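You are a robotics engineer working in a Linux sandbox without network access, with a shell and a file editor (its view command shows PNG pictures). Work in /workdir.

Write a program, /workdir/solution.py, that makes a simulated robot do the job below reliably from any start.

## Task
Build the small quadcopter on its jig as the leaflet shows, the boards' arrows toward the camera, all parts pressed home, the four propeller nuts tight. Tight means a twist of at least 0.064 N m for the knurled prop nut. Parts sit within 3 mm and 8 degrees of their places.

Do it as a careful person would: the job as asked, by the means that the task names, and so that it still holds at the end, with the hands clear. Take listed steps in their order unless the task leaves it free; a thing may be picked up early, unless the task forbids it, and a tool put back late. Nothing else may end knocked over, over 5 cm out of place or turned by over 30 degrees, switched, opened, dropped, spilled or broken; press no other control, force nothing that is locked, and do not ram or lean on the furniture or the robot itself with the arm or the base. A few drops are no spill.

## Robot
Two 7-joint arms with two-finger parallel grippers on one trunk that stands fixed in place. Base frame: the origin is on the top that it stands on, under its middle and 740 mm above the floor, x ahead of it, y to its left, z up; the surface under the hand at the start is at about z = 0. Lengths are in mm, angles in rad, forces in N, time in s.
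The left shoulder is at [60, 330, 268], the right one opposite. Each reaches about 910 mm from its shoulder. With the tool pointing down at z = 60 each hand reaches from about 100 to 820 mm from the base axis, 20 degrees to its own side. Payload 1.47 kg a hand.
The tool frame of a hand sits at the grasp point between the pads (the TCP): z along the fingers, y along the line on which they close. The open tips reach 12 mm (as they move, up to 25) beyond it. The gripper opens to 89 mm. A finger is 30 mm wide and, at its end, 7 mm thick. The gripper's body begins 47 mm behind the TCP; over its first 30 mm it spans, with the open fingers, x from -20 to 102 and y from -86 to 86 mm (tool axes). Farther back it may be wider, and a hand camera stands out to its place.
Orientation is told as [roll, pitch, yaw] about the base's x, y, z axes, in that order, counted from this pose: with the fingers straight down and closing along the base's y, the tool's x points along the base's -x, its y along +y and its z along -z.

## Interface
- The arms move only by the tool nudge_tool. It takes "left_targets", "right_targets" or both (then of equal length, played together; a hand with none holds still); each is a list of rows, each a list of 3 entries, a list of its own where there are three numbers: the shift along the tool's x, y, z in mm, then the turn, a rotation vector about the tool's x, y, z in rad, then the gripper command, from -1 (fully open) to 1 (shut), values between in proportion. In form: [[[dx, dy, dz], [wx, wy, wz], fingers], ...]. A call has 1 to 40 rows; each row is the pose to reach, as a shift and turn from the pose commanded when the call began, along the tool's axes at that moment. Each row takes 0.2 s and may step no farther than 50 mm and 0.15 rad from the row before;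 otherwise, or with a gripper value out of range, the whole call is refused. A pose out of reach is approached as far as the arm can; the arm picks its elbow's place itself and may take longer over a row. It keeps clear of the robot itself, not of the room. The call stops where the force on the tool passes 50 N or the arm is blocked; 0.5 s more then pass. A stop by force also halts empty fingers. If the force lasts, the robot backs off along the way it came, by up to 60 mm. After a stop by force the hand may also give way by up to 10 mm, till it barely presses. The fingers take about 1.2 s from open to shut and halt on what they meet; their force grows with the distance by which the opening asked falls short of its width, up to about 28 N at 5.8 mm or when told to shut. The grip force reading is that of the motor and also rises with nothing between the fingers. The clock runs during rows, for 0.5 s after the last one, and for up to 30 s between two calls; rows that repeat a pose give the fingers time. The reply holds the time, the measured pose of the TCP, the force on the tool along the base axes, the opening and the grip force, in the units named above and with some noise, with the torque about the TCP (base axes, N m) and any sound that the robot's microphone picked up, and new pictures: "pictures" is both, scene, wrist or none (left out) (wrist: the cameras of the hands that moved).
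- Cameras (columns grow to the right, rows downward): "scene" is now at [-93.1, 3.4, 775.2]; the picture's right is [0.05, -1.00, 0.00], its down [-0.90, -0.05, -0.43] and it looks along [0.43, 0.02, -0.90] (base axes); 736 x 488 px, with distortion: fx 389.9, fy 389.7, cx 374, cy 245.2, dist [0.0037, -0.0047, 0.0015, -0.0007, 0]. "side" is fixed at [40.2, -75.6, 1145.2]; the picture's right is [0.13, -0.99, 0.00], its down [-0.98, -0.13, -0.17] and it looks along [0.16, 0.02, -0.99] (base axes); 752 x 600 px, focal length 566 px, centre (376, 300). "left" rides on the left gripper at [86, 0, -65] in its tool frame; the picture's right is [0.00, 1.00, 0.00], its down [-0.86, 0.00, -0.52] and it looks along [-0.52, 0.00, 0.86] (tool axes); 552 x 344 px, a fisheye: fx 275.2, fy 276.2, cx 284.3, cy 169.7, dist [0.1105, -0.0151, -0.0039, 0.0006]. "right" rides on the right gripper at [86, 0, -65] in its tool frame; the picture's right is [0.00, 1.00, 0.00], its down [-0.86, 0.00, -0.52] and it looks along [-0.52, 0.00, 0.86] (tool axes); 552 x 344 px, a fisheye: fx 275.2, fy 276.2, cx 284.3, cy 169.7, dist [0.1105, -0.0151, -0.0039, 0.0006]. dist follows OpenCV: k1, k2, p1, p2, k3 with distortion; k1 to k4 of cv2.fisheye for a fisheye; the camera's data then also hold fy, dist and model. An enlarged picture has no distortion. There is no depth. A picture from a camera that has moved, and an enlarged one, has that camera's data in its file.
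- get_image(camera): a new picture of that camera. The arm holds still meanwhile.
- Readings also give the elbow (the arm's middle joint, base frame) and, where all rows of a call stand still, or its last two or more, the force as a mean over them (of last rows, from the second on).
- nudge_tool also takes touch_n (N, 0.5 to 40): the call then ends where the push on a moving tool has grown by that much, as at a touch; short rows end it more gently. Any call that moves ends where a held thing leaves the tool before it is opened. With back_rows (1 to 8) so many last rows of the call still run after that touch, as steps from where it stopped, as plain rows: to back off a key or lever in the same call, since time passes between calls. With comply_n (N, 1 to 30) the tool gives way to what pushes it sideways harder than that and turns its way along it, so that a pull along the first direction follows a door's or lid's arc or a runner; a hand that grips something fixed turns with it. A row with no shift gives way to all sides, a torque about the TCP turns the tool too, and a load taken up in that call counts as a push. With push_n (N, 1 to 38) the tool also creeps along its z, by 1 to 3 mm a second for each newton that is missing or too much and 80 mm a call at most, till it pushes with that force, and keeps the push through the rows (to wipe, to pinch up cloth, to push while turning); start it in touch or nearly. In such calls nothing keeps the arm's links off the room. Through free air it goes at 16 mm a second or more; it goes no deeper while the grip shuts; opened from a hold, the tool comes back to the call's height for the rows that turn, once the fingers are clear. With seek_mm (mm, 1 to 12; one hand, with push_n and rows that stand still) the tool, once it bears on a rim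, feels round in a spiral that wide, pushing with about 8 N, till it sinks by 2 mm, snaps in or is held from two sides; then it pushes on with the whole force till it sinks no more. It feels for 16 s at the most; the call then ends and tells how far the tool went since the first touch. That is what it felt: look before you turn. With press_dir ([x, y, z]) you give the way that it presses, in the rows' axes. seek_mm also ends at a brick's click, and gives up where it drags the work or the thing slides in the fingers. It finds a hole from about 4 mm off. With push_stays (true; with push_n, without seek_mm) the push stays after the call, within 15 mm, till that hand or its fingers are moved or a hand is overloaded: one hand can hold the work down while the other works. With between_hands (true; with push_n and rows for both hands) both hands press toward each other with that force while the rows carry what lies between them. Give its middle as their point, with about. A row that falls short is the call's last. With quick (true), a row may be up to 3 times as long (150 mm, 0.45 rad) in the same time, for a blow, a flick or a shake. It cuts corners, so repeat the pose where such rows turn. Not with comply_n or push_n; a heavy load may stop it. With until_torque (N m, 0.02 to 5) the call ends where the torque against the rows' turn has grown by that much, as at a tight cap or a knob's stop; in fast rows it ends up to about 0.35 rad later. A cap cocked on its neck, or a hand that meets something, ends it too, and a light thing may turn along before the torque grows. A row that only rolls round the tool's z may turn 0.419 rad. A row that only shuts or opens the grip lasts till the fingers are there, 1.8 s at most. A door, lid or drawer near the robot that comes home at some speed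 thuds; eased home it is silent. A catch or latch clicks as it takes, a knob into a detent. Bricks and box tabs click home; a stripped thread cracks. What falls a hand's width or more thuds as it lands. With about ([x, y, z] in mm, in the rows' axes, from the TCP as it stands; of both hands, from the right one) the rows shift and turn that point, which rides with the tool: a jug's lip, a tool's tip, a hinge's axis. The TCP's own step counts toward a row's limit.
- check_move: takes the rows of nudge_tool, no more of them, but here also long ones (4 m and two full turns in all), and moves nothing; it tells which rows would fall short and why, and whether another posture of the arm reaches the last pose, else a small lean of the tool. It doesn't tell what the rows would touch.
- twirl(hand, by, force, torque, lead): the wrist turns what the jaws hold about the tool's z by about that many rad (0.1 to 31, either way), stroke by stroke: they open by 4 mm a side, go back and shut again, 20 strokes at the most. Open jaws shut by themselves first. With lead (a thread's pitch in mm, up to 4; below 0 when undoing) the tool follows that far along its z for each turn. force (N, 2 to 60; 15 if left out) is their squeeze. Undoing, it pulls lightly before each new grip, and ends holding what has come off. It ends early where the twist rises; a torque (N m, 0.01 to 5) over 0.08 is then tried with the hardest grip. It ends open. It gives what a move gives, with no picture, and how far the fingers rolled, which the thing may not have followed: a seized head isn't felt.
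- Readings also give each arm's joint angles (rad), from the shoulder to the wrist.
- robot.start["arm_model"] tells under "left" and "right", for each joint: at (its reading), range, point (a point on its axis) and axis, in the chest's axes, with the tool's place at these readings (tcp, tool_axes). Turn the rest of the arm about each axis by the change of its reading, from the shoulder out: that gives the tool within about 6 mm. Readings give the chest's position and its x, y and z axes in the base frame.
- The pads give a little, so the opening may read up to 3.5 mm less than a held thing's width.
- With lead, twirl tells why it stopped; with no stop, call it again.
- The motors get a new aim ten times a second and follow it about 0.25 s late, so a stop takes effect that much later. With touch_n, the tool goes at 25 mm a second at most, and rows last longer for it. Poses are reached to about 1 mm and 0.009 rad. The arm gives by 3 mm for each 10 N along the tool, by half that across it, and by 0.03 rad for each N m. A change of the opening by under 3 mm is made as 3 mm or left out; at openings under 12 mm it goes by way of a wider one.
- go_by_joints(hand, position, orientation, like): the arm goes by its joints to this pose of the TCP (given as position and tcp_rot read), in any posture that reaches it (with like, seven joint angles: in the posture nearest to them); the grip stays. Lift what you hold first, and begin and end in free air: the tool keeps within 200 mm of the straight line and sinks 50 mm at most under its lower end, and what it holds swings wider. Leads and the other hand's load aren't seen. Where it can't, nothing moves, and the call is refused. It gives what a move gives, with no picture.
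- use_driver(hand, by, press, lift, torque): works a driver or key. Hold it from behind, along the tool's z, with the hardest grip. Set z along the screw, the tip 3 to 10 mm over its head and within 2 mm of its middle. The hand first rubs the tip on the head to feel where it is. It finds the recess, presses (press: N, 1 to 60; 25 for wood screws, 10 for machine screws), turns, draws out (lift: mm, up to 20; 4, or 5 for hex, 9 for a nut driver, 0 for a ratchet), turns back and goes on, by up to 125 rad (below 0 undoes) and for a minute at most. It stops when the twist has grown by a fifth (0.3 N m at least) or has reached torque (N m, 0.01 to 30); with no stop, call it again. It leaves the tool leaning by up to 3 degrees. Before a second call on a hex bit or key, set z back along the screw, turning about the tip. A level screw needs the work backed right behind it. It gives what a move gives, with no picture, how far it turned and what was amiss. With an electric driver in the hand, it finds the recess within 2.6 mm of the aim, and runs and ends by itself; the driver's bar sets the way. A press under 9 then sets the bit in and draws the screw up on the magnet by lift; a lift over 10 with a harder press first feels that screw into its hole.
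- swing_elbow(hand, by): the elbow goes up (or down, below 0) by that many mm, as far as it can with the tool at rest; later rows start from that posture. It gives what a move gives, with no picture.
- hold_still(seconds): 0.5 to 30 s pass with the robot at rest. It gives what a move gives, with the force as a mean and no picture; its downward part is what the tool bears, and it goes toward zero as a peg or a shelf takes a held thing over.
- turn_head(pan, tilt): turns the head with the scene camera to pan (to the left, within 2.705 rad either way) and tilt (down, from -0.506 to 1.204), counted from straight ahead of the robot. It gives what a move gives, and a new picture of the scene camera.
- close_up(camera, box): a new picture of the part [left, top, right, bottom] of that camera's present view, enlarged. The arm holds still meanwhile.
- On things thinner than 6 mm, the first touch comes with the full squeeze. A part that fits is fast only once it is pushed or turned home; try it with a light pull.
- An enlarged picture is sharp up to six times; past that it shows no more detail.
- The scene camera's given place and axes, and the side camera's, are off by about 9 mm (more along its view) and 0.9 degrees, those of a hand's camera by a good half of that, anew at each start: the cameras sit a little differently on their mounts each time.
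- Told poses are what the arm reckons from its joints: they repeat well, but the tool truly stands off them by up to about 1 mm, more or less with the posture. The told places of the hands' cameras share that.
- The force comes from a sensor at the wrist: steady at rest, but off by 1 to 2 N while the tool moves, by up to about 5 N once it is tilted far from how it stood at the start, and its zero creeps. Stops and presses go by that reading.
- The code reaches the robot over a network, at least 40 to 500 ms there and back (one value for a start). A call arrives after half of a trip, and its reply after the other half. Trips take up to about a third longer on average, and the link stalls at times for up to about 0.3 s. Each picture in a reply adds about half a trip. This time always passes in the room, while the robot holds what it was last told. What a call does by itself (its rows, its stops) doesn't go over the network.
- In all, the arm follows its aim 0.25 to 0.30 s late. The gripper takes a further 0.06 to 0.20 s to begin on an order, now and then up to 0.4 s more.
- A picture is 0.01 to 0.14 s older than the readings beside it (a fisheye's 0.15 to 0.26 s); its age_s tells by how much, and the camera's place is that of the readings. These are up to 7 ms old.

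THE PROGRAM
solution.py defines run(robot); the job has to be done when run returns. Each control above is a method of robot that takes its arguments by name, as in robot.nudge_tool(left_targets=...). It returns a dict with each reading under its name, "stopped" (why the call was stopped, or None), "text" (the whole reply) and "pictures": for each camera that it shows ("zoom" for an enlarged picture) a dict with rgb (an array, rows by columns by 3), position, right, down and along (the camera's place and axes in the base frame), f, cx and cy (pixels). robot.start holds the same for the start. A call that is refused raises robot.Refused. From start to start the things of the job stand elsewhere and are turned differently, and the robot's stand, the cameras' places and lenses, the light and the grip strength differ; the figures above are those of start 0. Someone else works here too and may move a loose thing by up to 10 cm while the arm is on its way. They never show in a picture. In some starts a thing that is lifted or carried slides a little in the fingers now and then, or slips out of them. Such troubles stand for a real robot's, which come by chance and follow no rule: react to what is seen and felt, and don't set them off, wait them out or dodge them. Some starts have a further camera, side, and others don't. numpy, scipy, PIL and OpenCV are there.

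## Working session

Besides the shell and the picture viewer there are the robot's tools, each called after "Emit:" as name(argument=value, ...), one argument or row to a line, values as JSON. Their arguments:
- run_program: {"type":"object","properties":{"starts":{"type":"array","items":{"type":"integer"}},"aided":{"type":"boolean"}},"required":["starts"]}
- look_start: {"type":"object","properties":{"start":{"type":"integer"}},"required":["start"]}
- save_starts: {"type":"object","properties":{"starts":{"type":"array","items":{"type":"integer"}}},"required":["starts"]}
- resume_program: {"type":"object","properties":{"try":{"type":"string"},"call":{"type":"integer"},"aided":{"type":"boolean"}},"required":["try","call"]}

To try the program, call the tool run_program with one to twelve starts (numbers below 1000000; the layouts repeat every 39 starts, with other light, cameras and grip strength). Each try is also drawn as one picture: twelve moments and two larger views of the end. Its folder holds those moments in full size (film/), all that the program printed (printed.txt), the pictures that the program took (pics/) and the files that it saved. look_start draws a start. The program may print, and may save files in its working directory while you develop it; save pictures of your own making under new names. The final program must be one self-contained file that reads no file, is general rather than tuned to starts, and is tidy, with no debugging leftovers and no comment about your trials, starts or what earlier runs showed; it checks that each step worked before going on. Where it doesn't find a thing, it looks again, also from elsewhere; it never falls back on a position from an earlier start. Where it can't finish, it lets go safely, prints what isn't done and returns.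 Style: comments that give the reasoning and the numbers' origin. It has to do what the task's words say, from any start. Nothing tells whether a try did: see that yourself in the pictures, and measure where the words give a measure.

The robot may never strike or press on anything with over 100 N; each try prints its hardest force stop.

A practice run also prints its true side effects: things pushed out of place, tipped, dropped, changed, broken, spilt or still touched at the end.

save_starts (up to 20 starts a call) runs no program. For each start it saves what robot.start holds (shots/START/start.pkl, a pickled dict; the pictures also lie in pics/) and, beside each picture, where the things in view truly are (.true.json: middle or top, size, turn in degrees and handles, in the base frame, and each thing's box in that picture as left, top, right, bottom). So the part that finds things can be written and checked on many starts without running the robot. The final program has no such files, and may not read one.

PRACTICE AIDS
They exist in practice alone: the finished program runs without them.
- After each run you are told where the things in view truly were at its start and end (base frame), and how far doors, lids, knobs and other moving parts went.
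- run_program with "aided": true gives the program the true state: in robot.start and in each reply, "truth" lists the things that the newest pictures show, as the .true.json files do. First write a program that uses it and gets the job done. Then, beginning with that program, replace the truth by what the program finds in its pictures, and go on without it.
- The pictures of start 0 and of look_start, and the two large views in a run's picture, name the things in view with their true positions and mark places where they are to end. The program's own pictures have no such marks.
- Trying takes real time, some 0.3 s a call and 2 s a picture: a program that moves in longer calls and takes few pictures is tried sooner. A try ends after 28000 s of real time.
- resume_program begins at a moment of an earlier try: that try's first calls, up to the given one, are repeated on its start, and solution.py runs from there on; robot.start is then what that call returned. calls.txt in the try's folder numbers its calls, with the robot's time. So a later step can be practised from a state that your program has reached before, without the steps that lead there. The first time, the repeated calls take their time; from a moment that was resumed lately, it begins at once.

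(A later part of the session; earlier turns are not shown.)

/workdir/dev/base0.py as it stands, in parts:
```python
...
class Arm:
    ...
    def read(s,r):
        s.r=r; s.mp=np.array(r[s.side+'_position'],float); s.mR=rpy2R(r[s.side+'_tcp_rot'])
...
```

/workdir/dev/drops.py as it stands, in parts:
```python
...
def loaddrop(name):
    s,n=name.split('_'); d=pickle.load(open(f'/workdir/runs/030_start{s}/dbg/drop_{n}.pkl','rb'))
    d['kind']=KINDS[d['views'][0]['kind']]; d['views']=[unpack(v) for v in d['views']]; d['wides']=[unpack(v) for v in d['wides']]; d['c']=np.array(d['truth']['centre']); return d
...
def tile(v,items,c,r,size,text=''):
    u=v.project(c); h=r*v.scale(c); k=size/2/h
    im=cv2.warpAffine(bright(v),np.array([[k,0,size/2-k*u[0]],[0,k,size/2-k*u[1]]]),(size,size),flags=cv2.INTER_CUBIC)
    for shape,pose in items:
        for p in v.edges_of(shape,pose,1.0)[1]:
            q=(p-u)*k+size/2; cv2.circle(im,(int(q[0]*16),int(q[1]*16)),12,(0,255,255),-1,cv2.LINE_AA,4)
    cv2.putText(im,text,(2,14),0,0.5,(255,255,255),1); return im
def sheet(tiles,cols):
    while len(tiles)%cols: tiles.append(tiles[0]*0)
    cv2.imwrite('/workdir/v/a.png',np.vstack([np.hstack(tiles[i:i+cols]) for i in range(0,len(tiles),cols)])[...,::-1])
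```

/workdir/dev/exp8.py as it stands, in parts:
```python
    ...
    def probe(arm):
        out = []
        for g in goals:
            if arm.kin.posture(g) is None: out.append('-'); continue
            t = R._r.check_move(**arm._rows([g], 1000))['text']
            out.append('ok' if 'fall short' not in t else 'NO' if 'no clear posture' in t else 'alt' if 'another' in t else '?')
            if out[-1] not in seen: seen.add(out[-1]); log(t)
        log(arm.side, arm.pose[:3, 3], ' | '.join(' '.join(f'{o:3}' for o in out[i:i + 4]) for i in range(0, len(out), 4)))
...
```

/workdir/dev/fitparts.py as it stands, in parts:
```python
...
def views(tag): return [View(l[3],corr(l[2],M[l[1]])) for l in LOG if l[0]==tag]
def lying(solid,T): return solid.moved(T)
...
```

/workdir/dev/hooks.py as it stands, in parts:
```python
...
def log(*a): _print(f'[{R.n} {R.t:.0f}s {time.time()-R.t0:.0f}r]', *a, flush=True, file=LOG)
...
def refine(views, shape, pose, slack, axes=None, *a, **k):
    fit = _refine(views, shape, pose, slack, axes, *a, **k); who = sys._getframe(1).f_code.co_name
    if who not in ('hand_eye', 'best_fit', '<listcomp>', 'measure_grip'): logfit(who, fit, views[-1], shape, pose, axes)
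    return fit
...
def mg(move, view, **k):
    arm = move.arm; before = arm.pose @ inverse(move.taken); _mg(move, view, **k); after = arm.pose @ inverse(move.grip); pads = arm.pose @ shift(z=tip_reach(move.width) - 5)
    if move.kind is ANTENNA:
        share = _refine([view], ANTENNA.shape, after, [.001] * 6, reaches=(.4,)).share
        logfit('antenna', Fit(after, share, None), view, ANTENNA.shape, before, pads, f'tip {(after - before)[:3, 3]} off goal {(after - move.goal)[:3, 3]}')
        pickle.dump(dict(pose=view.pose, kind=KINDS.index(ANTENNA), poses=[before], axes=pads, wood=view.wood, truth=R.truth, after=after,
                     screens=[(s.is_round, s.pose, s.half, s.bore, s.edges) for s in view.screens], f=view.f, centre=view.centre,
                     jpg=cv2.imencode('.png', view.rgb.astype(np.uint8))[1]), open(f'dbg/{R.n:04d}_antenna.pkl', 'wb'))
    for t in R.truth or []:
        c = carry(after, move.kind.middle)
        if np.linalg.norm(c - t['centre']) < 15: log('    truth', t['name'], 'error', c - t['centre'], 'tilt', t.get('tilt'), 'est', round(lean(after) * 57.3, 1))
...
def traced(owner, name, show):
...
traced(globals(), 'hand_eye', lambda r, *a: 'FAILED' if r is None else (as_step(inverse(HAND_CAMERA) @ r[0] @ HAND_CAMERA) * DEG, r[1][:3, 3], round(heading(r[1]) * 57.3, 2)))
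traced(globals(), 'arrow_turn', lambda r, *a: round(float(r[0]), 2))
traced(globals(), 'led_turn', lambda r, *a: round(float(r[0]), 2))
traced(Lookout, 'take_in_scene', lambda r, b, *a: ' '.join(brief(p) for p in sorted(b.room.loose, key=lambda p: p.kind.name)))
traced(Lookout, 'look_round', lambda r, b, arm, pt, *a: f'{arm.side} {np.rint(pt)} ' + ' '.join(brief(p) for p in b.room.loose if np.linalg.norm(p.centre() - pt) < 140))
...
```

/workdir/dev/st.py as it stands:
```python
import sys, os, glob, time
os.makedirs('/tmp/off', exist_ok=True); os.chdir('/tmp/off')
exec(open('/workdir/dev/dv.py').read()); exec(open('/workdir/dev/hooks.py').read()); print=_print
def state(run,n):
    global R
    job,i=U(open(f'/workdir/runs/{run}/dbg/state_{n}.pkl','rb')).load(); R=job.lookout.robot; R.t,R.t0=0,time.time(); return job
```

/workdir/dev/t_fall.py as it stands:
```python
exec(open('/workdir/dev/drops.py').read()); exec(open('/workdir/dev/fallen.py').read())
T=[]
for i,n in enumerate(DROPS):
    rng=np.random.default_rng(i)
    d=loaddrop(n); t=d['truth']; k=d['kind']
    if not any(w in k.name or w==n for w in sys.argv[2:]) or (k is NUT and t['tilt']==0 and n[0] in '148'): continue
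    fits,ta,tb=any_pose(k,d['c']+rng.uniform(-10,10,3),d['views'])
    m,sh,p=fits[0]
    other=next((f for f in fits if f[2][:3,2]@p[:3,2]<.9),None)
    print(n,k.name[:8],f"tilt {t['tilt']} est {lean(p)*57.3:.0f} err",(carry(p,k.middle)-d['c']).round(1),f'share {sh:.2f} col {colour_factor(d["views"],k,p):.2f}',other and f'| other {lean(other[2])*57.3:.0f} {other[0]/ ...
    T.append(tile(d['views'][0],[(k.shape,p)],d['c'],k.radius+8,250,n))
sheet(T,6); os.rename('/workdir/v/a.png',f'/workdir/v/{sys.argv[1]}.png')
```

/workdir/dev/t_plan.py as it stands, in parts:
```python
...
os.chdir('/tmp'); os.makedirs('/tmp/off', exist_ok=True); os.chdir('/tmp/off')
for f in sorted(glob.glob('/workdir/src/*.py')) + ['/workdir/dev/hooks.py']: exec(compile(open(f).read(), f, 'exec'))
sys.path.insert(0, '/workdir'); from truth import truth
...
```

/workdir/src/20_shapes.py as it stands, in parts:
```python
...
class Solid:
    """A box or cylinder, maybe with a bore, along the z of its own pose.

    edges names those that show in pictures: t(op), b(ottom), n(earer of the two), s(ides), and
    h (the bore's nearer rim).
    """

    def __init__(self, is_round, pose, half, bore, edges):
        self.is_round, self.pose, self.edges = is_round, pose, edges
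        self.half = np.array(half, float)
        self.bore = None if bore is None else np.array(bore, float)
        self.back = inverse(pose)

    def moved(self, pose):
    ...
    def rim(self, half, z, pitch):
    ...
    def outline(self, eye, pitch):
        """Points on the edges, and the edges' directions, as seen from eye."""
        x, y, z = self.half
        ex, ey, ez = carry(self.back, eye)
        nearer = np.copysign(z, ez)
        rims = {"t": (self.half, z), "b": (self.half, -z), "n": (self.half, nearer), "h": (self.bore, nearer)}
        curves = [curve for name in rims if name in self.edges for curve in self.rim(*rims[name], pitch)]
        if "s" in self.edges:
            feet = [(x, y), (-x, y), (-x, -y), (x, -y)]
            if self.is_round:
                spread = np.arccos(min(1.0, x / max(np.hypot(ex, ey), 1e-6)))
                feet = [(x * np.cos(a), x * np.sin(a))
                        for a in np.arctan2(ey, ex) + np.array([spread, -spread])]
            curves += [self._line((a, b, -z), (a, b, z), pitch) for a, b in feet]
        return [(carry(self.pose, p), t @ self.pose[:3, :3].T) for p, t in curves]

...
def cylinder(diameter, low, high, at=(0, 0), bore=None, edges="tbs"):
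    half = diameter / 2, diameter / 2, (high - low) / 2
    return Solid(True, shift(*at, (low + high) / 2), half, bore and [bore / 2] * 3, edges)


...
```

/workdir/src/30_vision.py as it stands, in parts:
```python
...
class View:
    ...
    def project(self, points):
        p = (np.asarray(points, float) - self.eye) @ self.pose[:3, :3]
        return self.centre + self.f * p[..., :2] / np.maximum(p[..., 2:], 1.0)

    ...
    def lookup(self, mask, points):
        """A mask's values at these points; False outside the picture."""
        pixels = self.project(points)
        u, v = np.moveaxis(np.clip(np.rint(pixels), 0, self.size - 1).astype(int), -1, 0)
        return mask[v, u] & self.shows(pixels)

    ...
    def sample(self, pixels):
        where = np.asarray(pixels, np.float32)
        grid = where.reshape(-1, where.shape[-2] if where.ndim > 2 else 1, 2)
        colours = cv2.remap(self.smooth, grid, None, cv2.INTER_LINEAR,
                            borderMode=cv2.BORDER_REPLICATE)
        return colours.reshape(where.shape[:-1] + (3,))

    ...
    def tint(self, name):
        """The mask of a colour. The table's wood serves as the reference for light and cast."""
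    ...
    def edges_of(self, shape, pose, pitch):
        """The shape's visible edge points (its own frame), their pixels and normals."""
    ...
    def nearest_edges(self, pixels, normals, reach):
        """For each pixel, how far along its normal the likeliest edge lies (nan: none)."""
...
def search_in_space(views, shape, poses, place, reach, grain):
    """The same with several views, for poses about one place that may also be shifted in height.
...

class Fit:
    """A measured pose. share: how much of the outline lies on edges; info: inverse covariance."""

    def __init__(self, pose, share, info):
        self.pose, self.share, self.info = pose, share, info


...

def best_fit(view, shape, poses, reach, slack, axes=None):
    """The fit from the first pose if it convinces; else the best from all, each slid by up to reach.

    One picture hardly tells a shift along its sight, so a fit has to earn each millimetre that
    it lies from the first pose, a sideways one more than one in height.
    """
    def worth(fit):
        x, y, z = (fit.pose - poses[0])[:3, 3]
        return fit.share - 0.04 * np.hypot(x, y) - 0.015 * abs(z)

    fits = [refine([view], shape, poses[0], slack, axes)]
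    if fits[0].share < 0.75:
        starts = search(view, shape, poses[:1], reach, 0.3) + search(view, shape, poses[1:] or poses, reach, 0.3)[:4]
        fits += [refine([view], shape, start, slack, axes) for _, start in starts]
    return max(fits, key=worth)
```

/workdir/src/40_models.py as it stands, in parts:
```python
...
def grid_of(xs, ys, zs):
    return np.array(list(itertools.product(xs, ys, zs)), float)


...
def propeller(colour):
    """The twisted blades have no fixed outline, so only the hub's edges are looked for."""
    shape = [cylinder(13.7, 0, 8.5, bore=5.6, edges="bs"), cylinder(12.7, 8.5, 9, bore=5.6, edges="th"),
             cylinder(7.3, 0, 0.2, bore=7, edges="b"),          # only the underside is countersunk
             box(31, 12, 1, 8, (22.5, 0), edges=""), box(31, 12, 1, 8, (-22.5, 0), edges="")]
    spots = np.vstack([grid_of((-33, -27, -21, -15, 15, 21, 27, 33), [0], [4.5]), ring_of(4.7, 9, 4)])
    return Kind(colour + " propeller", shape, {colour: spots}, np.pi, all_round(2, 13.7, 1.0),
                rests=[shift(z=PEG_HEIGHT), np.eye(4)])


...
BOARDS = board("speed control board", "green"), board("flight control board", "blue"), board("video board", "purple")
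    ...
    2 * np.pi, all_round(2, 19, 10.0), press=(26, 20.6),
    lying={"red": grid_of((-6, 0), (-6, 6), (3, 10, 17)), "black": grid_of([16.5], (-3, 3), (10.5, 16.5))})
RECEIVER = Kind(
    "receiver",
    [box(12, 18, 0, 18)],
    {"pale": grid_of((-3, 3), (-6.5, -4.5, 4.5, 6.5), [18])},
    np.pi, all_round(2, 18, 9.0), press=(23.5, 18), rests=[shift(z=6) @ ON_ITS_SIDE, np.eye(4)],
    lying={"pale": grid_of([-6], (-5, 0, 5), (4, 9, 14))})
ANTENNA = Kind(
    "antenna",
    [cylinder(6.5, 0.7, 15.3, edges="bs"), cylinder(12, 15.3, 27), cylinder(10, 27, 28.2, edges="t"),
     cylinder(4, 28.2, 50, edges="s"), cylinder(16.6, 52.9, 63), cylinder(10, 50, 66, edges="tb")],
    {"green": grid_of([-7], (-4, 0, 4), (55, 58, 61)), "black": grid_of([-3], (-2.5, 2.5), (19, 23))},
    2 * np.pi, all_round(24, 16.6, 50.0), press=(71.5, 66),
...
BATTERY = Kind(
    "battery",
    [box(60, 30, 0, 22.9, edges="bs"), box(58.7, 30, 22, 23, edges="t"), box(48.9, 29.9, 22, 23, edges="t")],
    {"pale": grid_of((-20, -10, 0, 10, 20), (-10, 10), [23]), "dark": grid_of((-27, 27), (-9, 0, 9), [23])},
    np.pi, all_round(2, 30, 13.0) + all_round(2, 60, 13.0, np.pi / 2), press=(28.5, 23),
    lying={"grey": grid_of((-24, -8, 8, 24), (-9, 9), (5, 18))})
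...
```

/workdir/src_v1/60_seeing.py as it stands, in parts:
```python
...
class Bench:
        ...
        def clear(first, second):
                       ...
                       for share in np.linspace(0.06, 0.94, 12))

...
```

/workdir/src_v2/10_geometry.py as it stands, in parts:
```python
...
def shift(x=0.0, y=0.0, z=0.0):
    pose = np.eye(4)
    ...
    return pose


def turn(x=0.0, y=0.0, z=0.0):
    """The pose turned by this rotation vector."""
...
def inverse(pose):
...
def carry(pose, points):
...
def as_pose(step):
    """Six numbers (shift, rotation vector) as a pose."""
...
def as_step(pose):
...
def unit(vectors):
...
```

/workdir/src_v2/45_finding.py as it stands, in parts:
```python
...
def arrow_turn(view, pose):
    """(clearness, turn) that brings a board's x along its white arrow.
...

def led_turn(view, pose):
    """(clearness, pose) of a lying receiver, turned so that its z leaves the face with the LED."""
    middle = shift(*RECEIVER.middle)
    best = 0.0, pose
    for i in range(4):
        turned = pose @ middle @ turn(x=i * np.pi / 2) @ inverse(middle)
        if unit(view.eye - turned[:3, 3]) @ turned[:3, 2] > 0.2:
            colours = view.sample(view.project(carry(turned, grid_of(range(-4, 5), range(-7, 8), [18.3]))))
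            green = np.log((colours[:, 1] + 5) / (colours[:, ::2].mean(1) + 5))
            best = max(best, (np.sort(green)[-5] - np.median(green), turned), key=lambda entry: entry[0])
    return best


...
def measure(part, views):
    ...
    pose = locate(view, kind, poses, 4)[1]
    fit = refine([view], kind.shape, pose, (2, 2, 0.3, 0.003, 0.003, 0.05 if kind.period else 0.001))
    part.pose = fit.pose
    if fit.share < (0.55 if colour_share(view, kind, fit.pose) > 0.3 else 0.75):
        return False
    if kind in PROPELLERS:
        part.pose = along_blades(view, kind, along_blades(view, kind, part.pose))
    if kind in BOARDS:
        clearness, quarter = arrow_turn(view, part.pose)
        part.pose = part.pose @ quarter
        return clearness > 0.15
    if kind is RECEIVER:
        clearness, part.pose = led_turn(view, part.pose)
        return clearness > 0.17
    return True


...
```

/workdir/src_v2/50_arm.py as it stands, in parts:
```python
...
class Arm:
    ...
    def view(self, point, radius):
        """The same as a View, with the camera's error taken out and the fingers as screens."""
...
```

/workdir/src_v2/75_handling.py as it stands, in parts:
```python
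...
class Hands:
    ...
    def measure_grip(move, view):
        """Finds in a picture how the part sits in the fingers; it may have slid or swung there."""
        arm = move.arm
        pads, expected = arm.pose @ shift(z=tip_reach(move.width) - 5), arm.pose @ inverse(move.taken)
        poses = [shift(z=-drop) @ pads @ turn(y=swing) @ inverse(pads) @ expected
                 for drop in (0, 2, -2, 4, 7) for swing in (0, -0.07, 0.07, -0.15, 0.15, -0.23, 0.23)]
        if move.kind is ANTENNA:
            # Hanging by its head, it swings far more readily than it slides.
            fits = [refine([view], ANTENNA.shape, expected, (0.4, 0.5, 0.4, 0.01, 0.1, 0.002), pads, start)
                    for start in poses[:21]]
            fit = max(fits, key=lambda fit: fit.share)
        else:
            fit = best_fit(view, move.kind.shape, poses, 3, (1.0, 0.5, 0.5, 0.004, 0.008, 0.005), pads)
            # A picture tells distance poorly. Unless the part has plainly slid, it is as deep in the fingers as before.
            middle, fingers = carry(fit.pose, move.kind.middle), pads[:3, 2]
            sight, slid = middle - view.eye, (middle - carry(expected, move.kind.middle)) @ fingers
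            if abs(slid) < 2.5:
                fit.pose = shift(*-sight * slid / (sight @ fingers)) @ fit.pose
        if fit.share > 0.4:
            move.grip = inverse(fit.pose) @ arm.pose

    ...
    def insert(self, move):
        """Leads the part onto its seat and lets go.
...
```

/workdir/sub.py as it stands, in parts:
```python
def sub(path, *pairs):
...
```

```bash
cd /workdir; cat > t_tmp.py <<'E'
import sys; sys.path.insert(0,'/workdir')
from sub import sub
sub('20_shapes.py',
('''    edges names those that show in pictures: t(op), b(ottom), n(earer of the two), s(ides), and
    h (the bore's nearer rim).
''','''    edges names those that show in pictures: t(op) and b(ottom), or the n(earer) and f(arther)
    of the two; s(ides); h (the bore's nearer rim).
'''),
('''        nearer = np.copysign(z, ez)
        rims = {"t": (self.half, z), "b": (self.half, -z), "n": (self.half, nearer), "h": (self.bore, nearer)}
        curves = [curve for name in rims if name in self.edges for curve in self.rim(*rims[name], pitch)]
''','''        levels = {"t": z, "b": -z, "n": np.copysign(z, ez), "f": np.copysign(z, -ez), "h": np.copysign(z, ez)}
        curves = [curve for name, level in levels.items() if name in self.edges
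                  for curve in self.rim(self.bore if name == "h" else self.half, level, pitch)]
'''))
sub('40_models.py',
('''    lying={"red": grid_of((-6, 0), (-6, 6), (3, 10, 17)), "black": grid_of([16.5], (-3, 3), (10.5, 16.5))})''','''    lying={"red": grid_of((-6, 0), (-6, 6), (3, 10, 17))})'''),
('''    """The twisted blades have no fixed outline, so only the hub's edges are looked for."""
    shape = [cylinder(13.7, 0, 8.5, bore=5.6, edges="bs"), cylinder(12.7, 8.5, 9, bore=5.6, edges="th"),
             cylinder(7.3, 0, 0.2, bore=7, edges="b"),          # only the underside is countersunk
''','''    """The twisted blades have no fixed outline, so only the hub's edges count. Its underside is countersunk."""
    shape = [cylinder(13.7, 0.4, 8.5, bore=5.6, edges="fs"), cylinder(12.7, 8.5, 9, bore=5.6, edges="th"),
             cylinder(12.7, 0, 0.4, bore=7.3, edges="bh"), cylinder(8, 0.8, 0.9, bore=5.6, edges="h"),
'''))
sub('45_finding.py',
('''def led_turn(view, pose):
    """(clearness, pose) of a lying receiver, turned so that its z leaves the face with the LED."""
    middle = shift(*RECEIVER.middle)
    best = 0.0, pose
    for i in range(4):
        turned = pose @ middle @ turn(x=i * np.pi / 2) @ inverse(middle)
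        if unit(view.eye - turned[:3, 3]) @ turned[:3, 2] > 0.2:
            colours = view.sample(view.project(carry(turned, grid_of(range(-4, 5), range(-7, 8), [18.3]))))
            green = np.log((colours[:, 1] + 5) / (colours[:, ::2].mean(1) + 5))
            best = max(best, (np.sort(green)[-5] - np.median(green), turned), key=lambda entry: entry[0])
    return best
''','''def top_mark(view, kind, pose):
    """How clearly a view shows what marks a part's top: 1 and more is clear. None if it cannot tell.

    The marks are a board's arrow, the receiver's LED and the dark bands of the battery's label.
    """
    def colours(*spots):
        return view.sample(view.project(carry(pose, grid_of(*spots)))) + 5

    if unit(view.eye - pose[:3, 3]) @ pose[:3, 2] < 0.2:
        return None
    if kind is RECEIVER:
        red, green, blue = colours(range(-4, 5), range(-7, 8), [18.3]).T
        greenness = np.log(2 * green / (red + blue))
        return (np.sort(greenness)[-5] - np.median(greenness)) / 0.17
    if kind is BATTERY:
        label, bands = (np.median(colours((-x, x), range(-12, 13, 3), [23])) for x in (21, 27))
        return np.log(label / bands) / 0.35
    return arrow_turn(view, pose)[0] / 0.15 if kind in BOARDS else None
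'''),
('''        clearness, quarter = arrow_turn(view, part.pose)
        part.pose = part.pose @ quarter
        return clearness > 0.15
    if kind is RECEIVER:
        clearness, part.pose = led_turn(view, part.pose)
        return clearness > 0.17
    return True
''','''        part.pose = part.pose @ arrow_turn(view, part.pose)[1]
    if kind is RECEIVER:
        middle = shift(*kind.middle)
        part.pose = max((part.pose @ middle @ turn(x=i * np.pi / 2) @ inverse(middle) for i in range(4)),
                        key=lambda pose: top_mark(view, kind, pose) or 0)
    return kind not in (*BOARDS, RECEIVER) or (top_mark(view, kind, part.pose) or 0) > 1
'''))
sub('dev/hooks.py',("traced(globals(), 'led_turn', lambda r, *a: round(float(r[0]), 2))\n",""),("traced(globals(), 'arrow_turn', lambda r, *a: round(float(r[0]), 2))\n",""))
E
python3 t_tmp.py; cat > dev/fallen.py <<'E'
def attitudes(kind, step):
    """A part's turns all over the sphere, about step rad apart, with its middle at the origin."""
    period = 0 if kind is ANTENNA else kind.period
    for tilt in np.arange(0, 3.15, step):
        count = max(1, 4 * round(np.pi / 2 * np.sin(tilt) / step))
        for spin in np.arange(max(1, round(count * period / 2 / np.pi))) * 2 * np.pi / count:
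            for yaw in np.arange(0, 6.28 if count > 1 else period + 0.01, step):
                yield turn(z=yaw) @ turn(y=tilt) @ turn(z=spin) @ shift(*-kind.middle)

def colour_factor(views, kind, pose):
    return 0.25 + 0.75 * np.mean([np.prod([min(1.0, 1.3 * view.lookup(view.tint(colour), carry(pose, spots)).mean()) for colour, spots in kind.lying.items()]) for view in views])

def best_of(views, kind, poses, place, reach, grain, count):
    found = search_in_space(views, kind.shape, poses, place, reach, grain)
    found = [(score * colour_factor(views, kind, pose), pose) for score, pose in found]
    return [pose for _, pose in sorted(found, key=lambda entry: -entry[0])[:count]]

QUARTERS = [turn(*r) for r in Rotation.create_group("O").as_rotvec()]
def fitted(views, kind, pose, tilt=0.1, dz=3):
    pose = refine(views, kind.shape, pose, (3, 3, dz, tilt, tilt, 0.1), shift(*carry(pose, kind.middle)), reaches=(2, 1.5, 1, 0.8)).pose
    fits = [refine([view], kind.shape, pose, (0.5, 0.5, 0.5, 0.003, 0.003, 0.003), reaches=(1, 0.6, 0.4)) for view in views]
    share = np.mean([f.share for f in fits]); n = sum(len(view.edges_of(kind.shape, pose, 1)[0]) for view in views)
    marks = [m for m in (top_mark(view, kind, f.pose) for view, f in zip(views, fits)) if m is not None]
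    mark = np.clip(max(marks, default=1), 0, 2)
    sunk = carry(pose, kind.cloud)[:, 2].min() < -3
    return share * np.sqrt(n) * colour_factor(views, kind, pose) * (0.85 + 0.15 * mark) * (1 - 0.5 * sunk), share, pose, marks

def any_pose(kind, place, views, verbose=False):
    grain = 0.6 + kind.radius / 60
    t = time.time()
    rough = best_of(views, kind, [shift(*place) @ pose for pose in attitudes(kind, np.pi / (12 if kind.radius < 40 else 18))], place, 25, grain, 10)
    t1 = time.time(); fits = []
    for pose in rough:
        middle = shift(*carry(pose, kind.middle))
        poses = [middle @ turn(*step) @ inverse(middle) @ pose for step in grid_of(*[(-0.09, 0, 0.09)] * 3)]
        fits.append(fitted(views, kind, best_of(views, kind, poses, middle[:3, 3], 4 * grain, grain / 2, 1)[0]))
    best = max(fits, key=lambda entry: entry[0])[2]
    body = shift(*kind.middle * [0, 0, 1])
    fits += [fitted(views, kind, best @ body @ quarter @ inverse(body)) for quarter in QUARTERS]
    for _, _, pose, _ in sorted(fits, key=lambda entry: -entry[0])[:8]:
        up = pose[2, :3]; axis = np.eye(3)[np.abs(up).argmax()] * np.sign(up[np.abs(up).argmax()])
        middle = shift(*carry(pose, kind.middle))
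        k = np.cross(pose[:3, :3] @ axis, [0, 0, 1])
        level = middle @ turn(*unit(k) * np.arcsin(np.linalg.norm(k))) @ inverse(middle) @ pose
        low = carry(level, kind.cloud)[:, 2].min()
        m, *r = fitted(views, kind, shift(z=-low) @ level, 0.002, 0.01) if low < 5 else fitted(views, kind, level, 0.002); fits.append((1.1 * m, *r))
    fits.sort(key=lambda entry: -entry[0])
    return fits, t1 - t, time.time() - t1
E
sed -i 's/m,sh,p=fits\[0\]/m,sh,p,mk=fits[0]/; s/{other\[0\]\/m:.2f}.,/{other[0]\/m:.2f} {np.round(other[3],1)}\x27,np.round(mk,1),/' dev/t_fall.py
export OMP_NUM_THREADS=1 OPENBLAS_NUM_THREADS=1; (timeout 570 python3 dev/t_fall.py b board receiver propeller battery > /tmp/b.txt 2>&1 &  timeout 570 python3 dev/t_fall.py c camera deck > /tmp/c.txt 2>&1; wait); sort -k2,2 /tmp/b.txt /tmp/c.txt
```

```text
0_4 battery tilt 0 est 0 err [-0.5  0.  -0.5] share 0.97 col 1.00 | other 180 0.62 [] [2.3 3.1 3.1] 11+4s
10_4 battery tilt 90 est 89 err [ 0.9 -0.7  0. ] share 0.81 col 0.99 | other 90 0.65 [-0.] [2.  1.9] 13+4s
1_4 battery tilt 145 est 146 err [ 0.7  0.8 -0.7] share 0.79 col 1.00 | other 34 0.74 [-0.1 -0.2 -0.2] [] 12+4s
2_4 battery tilt 0 est 0 err [ 0.1  0.1 -0.2] share 0.89 col 1.00 | other 180 0.76 [] [3.3 3.2 3.3] 13+5s
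3_4 battery tilt 0 est 0 err [-0.4  1.3 -0.5] share 0.96 col 1.00 | other 180 0.58 [] [3.1 3.  3.1] 12+5s
4_4 battery tilt 90 est 90 err [-0.3  0.8 -0. ] share 0.88 col 1.00 | other 90 0.82 [0. 0.] [1.7] 13+4s
7_4 battery tilt 90 est 90 err [-0.   0.9 -0.8] share 0.82 col 1.00 | other 90 0.71 [-0.1] [3.3 3.4] 10+4s
8_4 battery tilt 180 est 180 err [ 0.2  1.5 -0.5] share 0.85 col 1.00 | other 0 0.82 [ 0.  -0.1  0. ] [] 11+5s
0_2 camera tilt 180 est 180 err [-0.8  0.  -0.7] share 0.96 col 1.00 | other 0 0.82 [] [] 31+4s
10_2 camera tilt 0 est 0 err [ 0.   0.1 -0.7] share 0.90 col 1.00 | other 180 0.81 [] [] 33+4s
2_2 camera tilt 90 est 91 err [ 0.  -0.5  0. ] share 0.74 col 0.95 | other 89 0.69 [] [] 30+4s
3_2 camera tilt 90 est 92 err [-1.3 -0.2  3.1] share 0.57 col 1.00 | other 180 0.79 [] [] 26+4s
7_2 camera tilt 0 est 0 err [ 0.1 -0.8 -0.7] share 0.94 col 1.00 | other 180 0.82 [] [] 30+4s
8_2 camera tilt 76 est 75 err [-0.5 -0.1  0. ] share 0.84 col 1.00 | other 105 0.81 [] [] 35+5s
10_6 deck tilt 14 est 15 err [ 0.4 -0.6  0. ] share 0.69 col 0.82 | other 165 0.45 [] [] 60+8s
1_6 deck tilt 0 est 0 err [0.7 0.8 0. ] share 0.85 col 0.90 | other 177 0.27 [] [] 52+8s
2_6 deck tilt 180 est 180 err [ 0.7  0.8 -0. ] share 0.86 col 1.00 | other 4 0.55 [] [] 57+7s
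3_6 deck tilt 163 est 164 err [-2.5 -0.3  2.4] share 0.66 col 1.00 | other 17 0.82 [] [] 49+7s
4_6 deck tilt 146 est 146 err [-0.4  1.1 -0.4] share 0.92 col 0.80 | other 44 0.48 [] [] 49+7s
10_1 flight c tilt 28 est 27 err [ 0.2  0.2 -0.3] share 0.71 col 1.00 | other 153 0.95 [] [4.7 5.1 5.1] 8+4s
1_1 flight c tilt 180 est 180 err [-1.4  0.3 -0.5] share 0.38 col 0.97 | other 0 0.83 [0. 0. 0.] [] 7+4s
0_5 orange p tilt 173 est 180 err [-0.1 -0.1 -0.2] share 0.58 col 1.00 | other 0 0.94 [] [] 9+3s
10_5 orange p tilt 154 est 158 err [ 0.1 -0.   0.4] share 0.69 col 1.00 | other 21 0.96 [] [] 10+3s
2_5 orange p tilt 0 est 0 err [ 1.   0.1 -0.5] share 0.75 col 0.93 | other 180 0.87 [] [] 15+5s
4_5 orange p tilt 3 est 0 err [ 0.  -0.5 -0.5] share 0.69 col 0.90 | other 176 0.89 [] [] 9+3s
8_5 orange p tilt 180 est 180 err [ 0.5  2.  -0.5] share 0.65 col 0.98 | other 2 0.87 [] [] 9+3s
0_8 receiver tilt 0 est 0 err [-0.3 -0.1  0. ] share 0.97 col 0.72 | other 180 0.87 [] [6.2 6.3 5.5] 14+2s
10_8 receiver tilt 0 est 0 err [ 0.3 -0.4  0. ] share 0.90 col 1.00 | other 180 0.87 [] [2.1 4.5 4.5] 15+4s
2_8 receiver tilt 180 est 180 err [ 0.4 -0.6 -0. ] share 0.92 col 1.00 | other 90 0.86 [0. 0.] [] 21+4s
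3_8 receiver tilt 90 est 90 err [-0.7  0.6  0. ] share 0.90 col 1.00 | other 90 0.87 [] [2.5 2.7] 15+3s
7_8 receiver tilt 90 est 90 err [0.5 0.1 0. ] share 0.94 col 1.00 | other 90 0.87 [] [4.1 4.1] 14+2s
3_1 speed co tilt 0 est 0 err [-0.8  0.5 -0.5] share 0.82 col 1.00 | other 180 0.88 [] [4.6 3.5 3.5] 10+5s
1_5 teal pro tilt 180 est 180 err [0.6 0.7 0.3] share 0.66 col 1.00 | other 2 0.77 [] [] 9+4s
3_5 teal pro tilt 180 est 180 err [ 0.   0.9 -0.5] share 0.51 col 1.00 | other 2 0.81 [] [] 9+4s
2_1 video bo tilt 180 est 180 err [ 0.3  0.2 -0.5] share 0.75 col 1.00 | other 0 0.93 [0.2 0.  0. ] [] 8+4s
8_1 video bo tilt 180 est 180 err [-0.2  0.2 -0.5] share 0.34 col 1.00 | other 0 0.85 [0. 0. 0.] [] 7+4s
```

```bash
cd /workdir; cat > t_tmp.py <<'E'
exec(open('/workdir/dev/drops.py').read()); exec(open('/workdir/dev/fallen.py').read())
T=[]
for n in ('1_1','8_1','10_1','3_2','3_5'):
    d=loaddrop(n); k=d['kind']; p=any_pose(k,d['c'],d['views'])[0][0][2]
    for v in d['views'][:2]: T.append(tile(v,[(k.shape,p)],d['c'],min(k.radius+3,30) if n!='3_5' else 12,480,n))
sheet(T,4)
E
export OMP_NUM_THREADS=1 OPENBLAS_NUM_THREADS=1; python3 t_tmp.py
```

```text
(no output)
```

View /workdir/v/a.png

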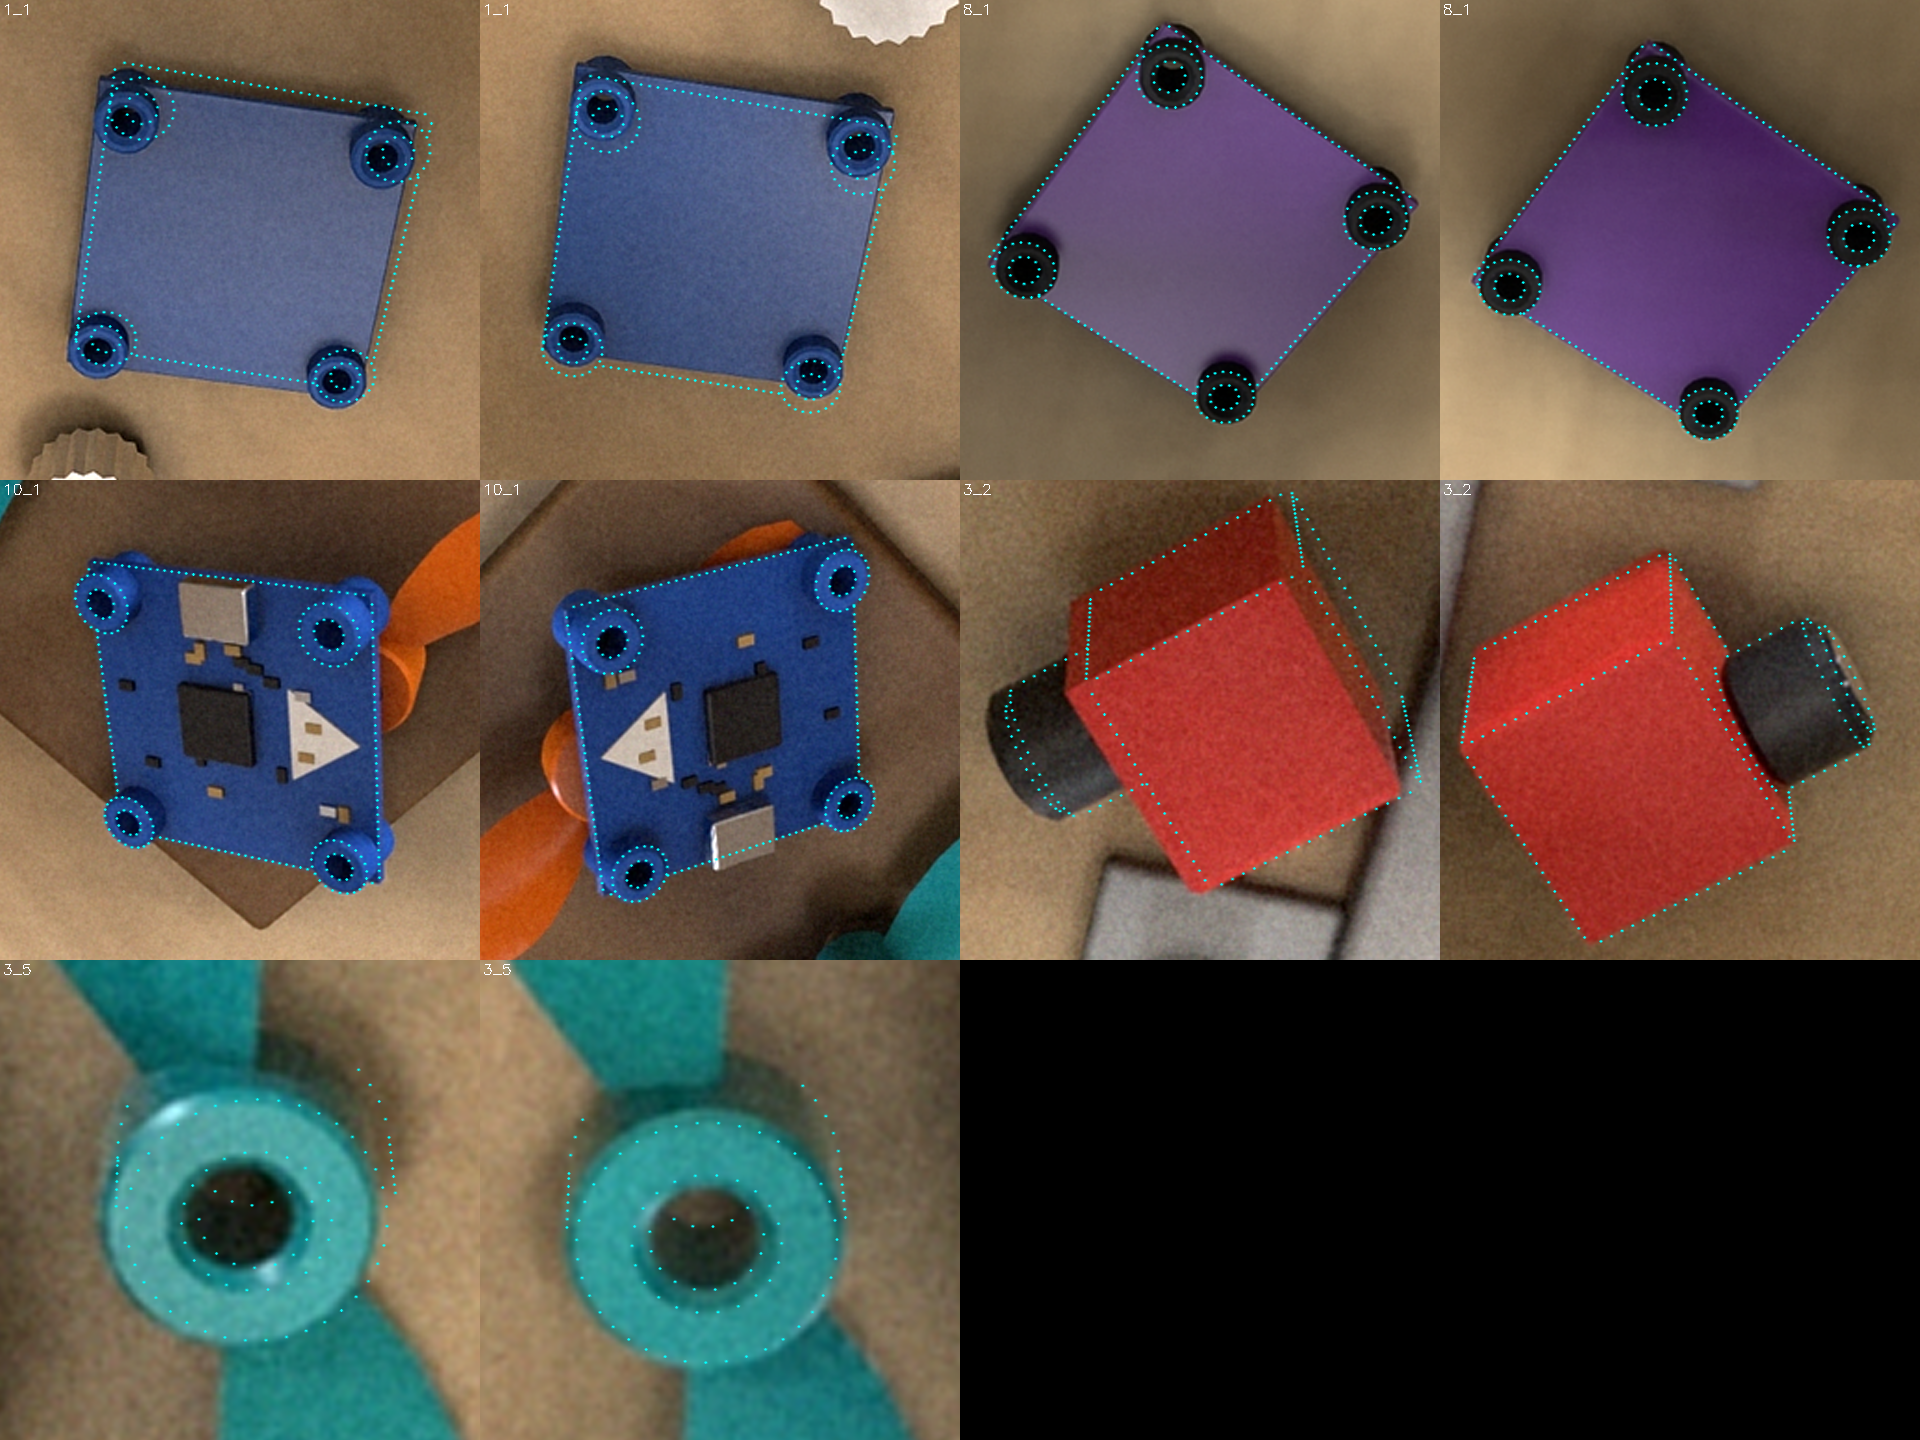

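```bash
cd /workdir; cat > t_tmp.py <<'E'
import sys; sys.path.insert(0,'/workdir')
from sub import sub
s=open('/workdir/src/30_vision.py').read()
a=s.index('class Fit:'); b=s.index('def best_fit(')
s=s[:a]+'''# share: how much of the outline lies on edges. hits: how many of its points. info: the inverse covariance.
Fit = collections.namedtuple("Fit", "pose share hits info")


def refine(views, shape, pose, slack, axes=None, start=None, reaches=(1.6, 1.0, 0.6, 0.4, 0.4), pitch=1.0):
    """Fits the pose to the edges of the views.

    slack: how far it may lie from the given pose, as three shifts and three turns along axes
    (by default the base's axes at the shape's origin). start: a better first guess.
    reaches: how far, in mm, edges are looked for in each round.
    """
    axes = shift(*pose[:3, 3]) if axes is None else axes
    local, probes = inverse(axes) @ pose, np.diag([0.02] * 3 + [0.0005] * 3)
    # The arm stands about a millimetre off its told pose, so each of several views has a shift of its own.
    slack = np.r_[slack, np.full(3 * len(views), 1.0 if len(views) > 1 else 1e-3)]
    unknowns = np.zeros(len(slack))
    if start is not None:
        unknowns[:6] = as_step(inverse(axes) @ start @ inverse(local))
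    for reach in reaches:
        info, pull, hits, total = np.zeros((len(slack),) * 2), np.zeros(len(slack)), 0, 0
        for i, view in enumerate(views):
            mix = np.eye(6, len(slack))
            mix[:3, 6 + 3 * i:9 + 3 * i] = np.eye(3)
            step = mix @ unknowns
            pose = axes @ as_pose(step) @ local
            points, pixels, normals = view.edges_of(shape, pose, pitch)
            if not len(points):
                continue
            scale = view.scale(carry(pose, points.mean(0)))
            span = max(2.0, reach * scale)
            error = view.nearest_edges(pixels, normals, span)
            weight = np.nan_to_num(np.clip(1 - (error / span) ** 2, 0, 1) ** 2)
            hits += np.sum(np.abs(error) < max(1.0, 0.25 * scale))
            total += len(points)
            slopes = np.column_stack([
                ((view.project(carry(axes @ as_pose(step + probe) @ local, points)) - pixels)
                 * normals).sum(1) / probe.sum() for probe in probes]) @ mix
            # Neighbouring points share their errors, so each counts as no better than 0.3 mm.
            weight /= max(1.0, 0.3 * scale) ** 2
            info += slopes.T @ (slopes * weight[:, None])
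            pull += slopes.T @ (np.nan_to_num(error) * weight)
        unknowns += np.linalg.solve(info + np.diag(slack ** -2.0), pull - unknowns / slack ** 2)
    return Fit(axes @ as_pose(unknowns[:6]) @ local, hits / max(total, 20), hits, info[:6, :6])


'''+s[b:]
open('/workdir/src/30_vision.py','w').write(s)
sub('75_handling.py',('''                fit.pose = shift(*-sight * slid / (sight @ fingers)) @ fit.pose
''','''                fit = fit._replace(pose=shift(*-sight * slid / (sight @ fingers)) @ fit.pose)
'''))
sub('dev/hooks.py',('Fit(after, share, None)','Fit(after, share, 0, None)'))
sub('dev/fallen.py',
('''    pose = refine(views, kind.shape, pose, (3, 3, dz, tilt, tilt, 0.1), shift(*carry(pose, kind.middle)), reaches=(2, 1.5, 1, 0.8)).pose
    fits = [refine([view], kind.shape, pose, (0.5, 0.5, 0.5, 0.003, 0.003, 0.003), reaches=(1, 0.6, 0.4)) for view in views]
    share = np.mean([f.share for f in fits]); n = sum(len(view.edges_of(kind.shape, pose, 1)[0]) for view in views)
    marks = [m for m in (top_mark(view, kind, f.pose) for view, f in zip(views, fits)) if m is not None]
''','''    fit = refine(views, kind.shape, pose, (3, 3, dz, tilt, tilt, 0.1), shift(*carry(pose, kind.middle)), reaches=(3, 2.5, 2, 1.5, 1, 0.6, 0.4))
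    pose, share = fit.pose, fit.share; n = fit.hits / max(share, .01)
    marks = [m for m in (top_mark(view, kind, pose) for view in views) if m is not None]
'''),
('''fitted(views, kind, shift(z=-low) @ level, 0.002, 0.01) if low < 5 else''','''fitted(views, kind, shift(z=8.7 * (low > 4.5) - low) @ level, 0.002, 0.01) if low < 13 else'''))
E
python3 t_tmp.py
export OMP_NUM_THREADS=1 OPENBLAS_NUM_THREADS=1; (timeout 570 python3 dev/t_fall.py b board receiver propeller battery nut > /tmp/b.txt 2>&1 &  timeout 570 python3 dev/t_fall.py c camera 3_6 10_6 > /tmp/c.txt 2>&1; wait); sort -k2,2 /tmp/b.txt /tmp/c.txt | cut -c1-130
```

```text
0_4 battery tilt 0 est 0 err [-0.5  0.  -0.5] share 0.98 col 1.00 | other 178 0.57 [] [2.3 3.1 3.1] 19+4s
10_4 battery tilt 90 est 90 err [ 0.6 -0.8  0. ] share 0.80 col 0.99 | other 91 0.59 [0.] [2. 2.] 18+6s
1_4 battery tilt 145 est 146 err [ 0.4  1.  -1.8] share 0.81 col 1.00 | other 34 0.78 [-0.1 -0.2 -0.2] [] 18+6s
2_4 battery tilt 0 est 0 err [ 0.1  0.2 -0.8] share 0.88 col 1.00 | other 179 0.63 [] [3.3 3.2 3.3] 15+8s
3_4 battery tilt 0 est 0 err [-0.5  1.2 -0.5] share 0.97 col 1.00 | other 178 0.55 [] [3.  3.1 3.1] 18+7s
4_4 battery tilt 90 est 90 err [-0.5  1.   0. ] share 0.87 col 1.00 | other 90 0.80 [0. 0.] [1.7] 17+7s
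7_4 battery tilt 90 est 90 err [-0.1  0.8 -0.3] share 0.77 col 1.00 | other 91 0.72 [-0.1] [3.3 3.3] 16+7s
8_4 battery tilt 180 est 180 err [ 0.2  0.2 -0.5] share 0.86 col 1.00 | other 0 0.72 [ 0.  -0.1  0. ] [] 16+6s
0_2 camera tilt 180 est 180 err [-0.9  0.2 -0.7] share 0.94 col 1.00 | other 0 0.82 [] [] 41+6s
10_2 camera tilt 0 est 0 err [-0.   0.  -0.7] share 0.90 col 1.00 | other 180 0.81 [] [] 41+5s
2_2 camera tilt 90 est 90 err [-0.3  0.1  0. ] share 0.78 col 0.95 | other 90 0.73 [] [] 42+6s
3_2 camera tilt 90 est 90 err [-0.   0.3 -0.5] share 0.79 col 1.00 | other 90 0.82 [] [] 38+6s
7_2 camera tilt 0 est 0 err [ 0.1 -0.5 -0.7] share 0.93 col 1.00 | other 180 0.83 [] [] 43+5s
8_2 camera tilt 76 est 76 err [-0.7  0.3  1.2] share 0.94 col 1.00 | other 104 0.81 [] [] 43+5s
10_6 deck tilt 14 est 14 err [ 0.4 -0.5 -0.8] share 0.93 col 0.79 | other 165 0.66 [] [] 76+8s
3_6 deck tilt 163 est 162 err [-1.   0.4 -0.7] share 0.84 col 1.00 | other 16 0.58 [] [] 75+10s
10_1 flight c tilt 28 est 28 err [0.3 0.3 1.8] share 0.78 col 1.00 | other 152 0.91 [] [1.1 2.8 3.3] 11+6s
1_1 flight c tilt 180 est 180 err [ 0.2  1.  -0.5] share 0.88 col 1.00 | other 0 0.90 [-0.  0.  0.] [] 9+6s
0_0 nut tilt 0 est 0 err [-0.3 -0.1  0. ] share 0.86 col 0.98 | other 93 0.42 [] [] 4+5s
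0_3 nut tilt 90 est 90 err [-1.  -0.1  0.1] share 0.84 col 0.99 | other 90 0.57 [] [] 5+3s
2_0 nut tilt 90 est 90 err [-0.3 -0.8  0.1] share 0.77 col 1.00 | other 99 0.67 [] [] 3+5s
4_3 nut tilt 90 est 90 err [0.1 0.3 0.1] share 0.84 col 0.99 | other 90 0.74 [] [] 3+5s
7_0 nut tilt 90 est 90 err [0.5 0.5 0.1] share 0.79 col 1.00 | other 90 0.67 [] [] 4+5s
7_7 nut tilt 90 est 90 err [-0.1 -0.   0.1] share 0.83 col 1.00 | other 90 0.59 [] [] 3+4s
8_0 nut tilt 90 est 90 err [0.2 1.5 0.1] share 0.83 col 0.99 | other 90 0.69 [] [] 4+3s
0_5 orange p tilt 173 est 180 err [0.3 0.2 1.2] share 0.61 col 0.99 | other 3 0.84 [] [] 13+5s
10_5 orange p tilt 154 est 159 err [ 0.1 -0.1  1.7] share 0.70 col 1.00 | other 21 0.94 [] [] 15+3s
2_5 orange p tilt 0 est 0 err [ 1.  -0.  -0.5] share 0.74 col 0.93 | other 180 0.93 [] [] 13+4s
4_5 orange p tilt 3 est 0 err [ 0.1 -0.1 -0.5] share 0.72 col 0.90 | other 176 0.94 [] [] 14+3s
8_5 orange p tilt 180 est 180 err [ 0.4  2.  -0.5] share 0.70 col 0.98 | other 3 0.79 [] [] 13+3s
0_8 receiver tilt 0 est 0 err [-0.3 -0.2  0. ] share 0.96 col 0.72 | other 180 0.87 [] [6.2 6.2 5.5] 18+4s
10_8 receiver tilt 0 est 0 err [ 0.3 -0.5  0. ] share 0.90 col 1.00 | other 180 0.87 [] [2.1 4.4 4.5] 19+3s
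2_8 receiver tilt 180 est 180 err [ 0.6 -0.8 -0. ] share 0.92 col 1.00 | other 90 0.86 [0.1] [] 19+5s
3_8 receiver tilt 90 est 90 err [-0.7  0.5 -0. ] share 0.89 col 1.00 | other 90 0.87 [] [2.5 2.7] 18+4s
7_8 receiver tilt 90 est 90 err [0.6 0.1 0. ] share 0.94 col 1.00 | other 90 0.87 [] [4.  4.1] 19+4s
3_1 speed co tilt 0 est 0 err [-0.7  0.5 -0.5] share 0.82 col 1.00 | other 180 0.88 [] [4.8 3.4 3.5] 12+5s
1_5 teal pro tilt 180 est 180 err [ 0.9  0.8 -0.8] share 0.67 col 1.00 | other 2 0.79 [] [] 15+4s
3_5 teal pro tilt 180 est 180 err [ 0.1  0.7 -0.5] share 0.58 col 1.00 | other 0 0.86 [] [] 12+5s
2_1 video bo tilt 180 est 180 err [ 0.4  0.3 -0.5] share 0.80 col 1.00 | other 0 0.90 [0.1 0.  0. ] [] 11+4s
8_1 video bo tilt 180 est 180 err [-0.2  1.  -0.5] share 0.84 col 1.00 | other 0 0.88 [0. 0. 0.] [] 10+5s
```

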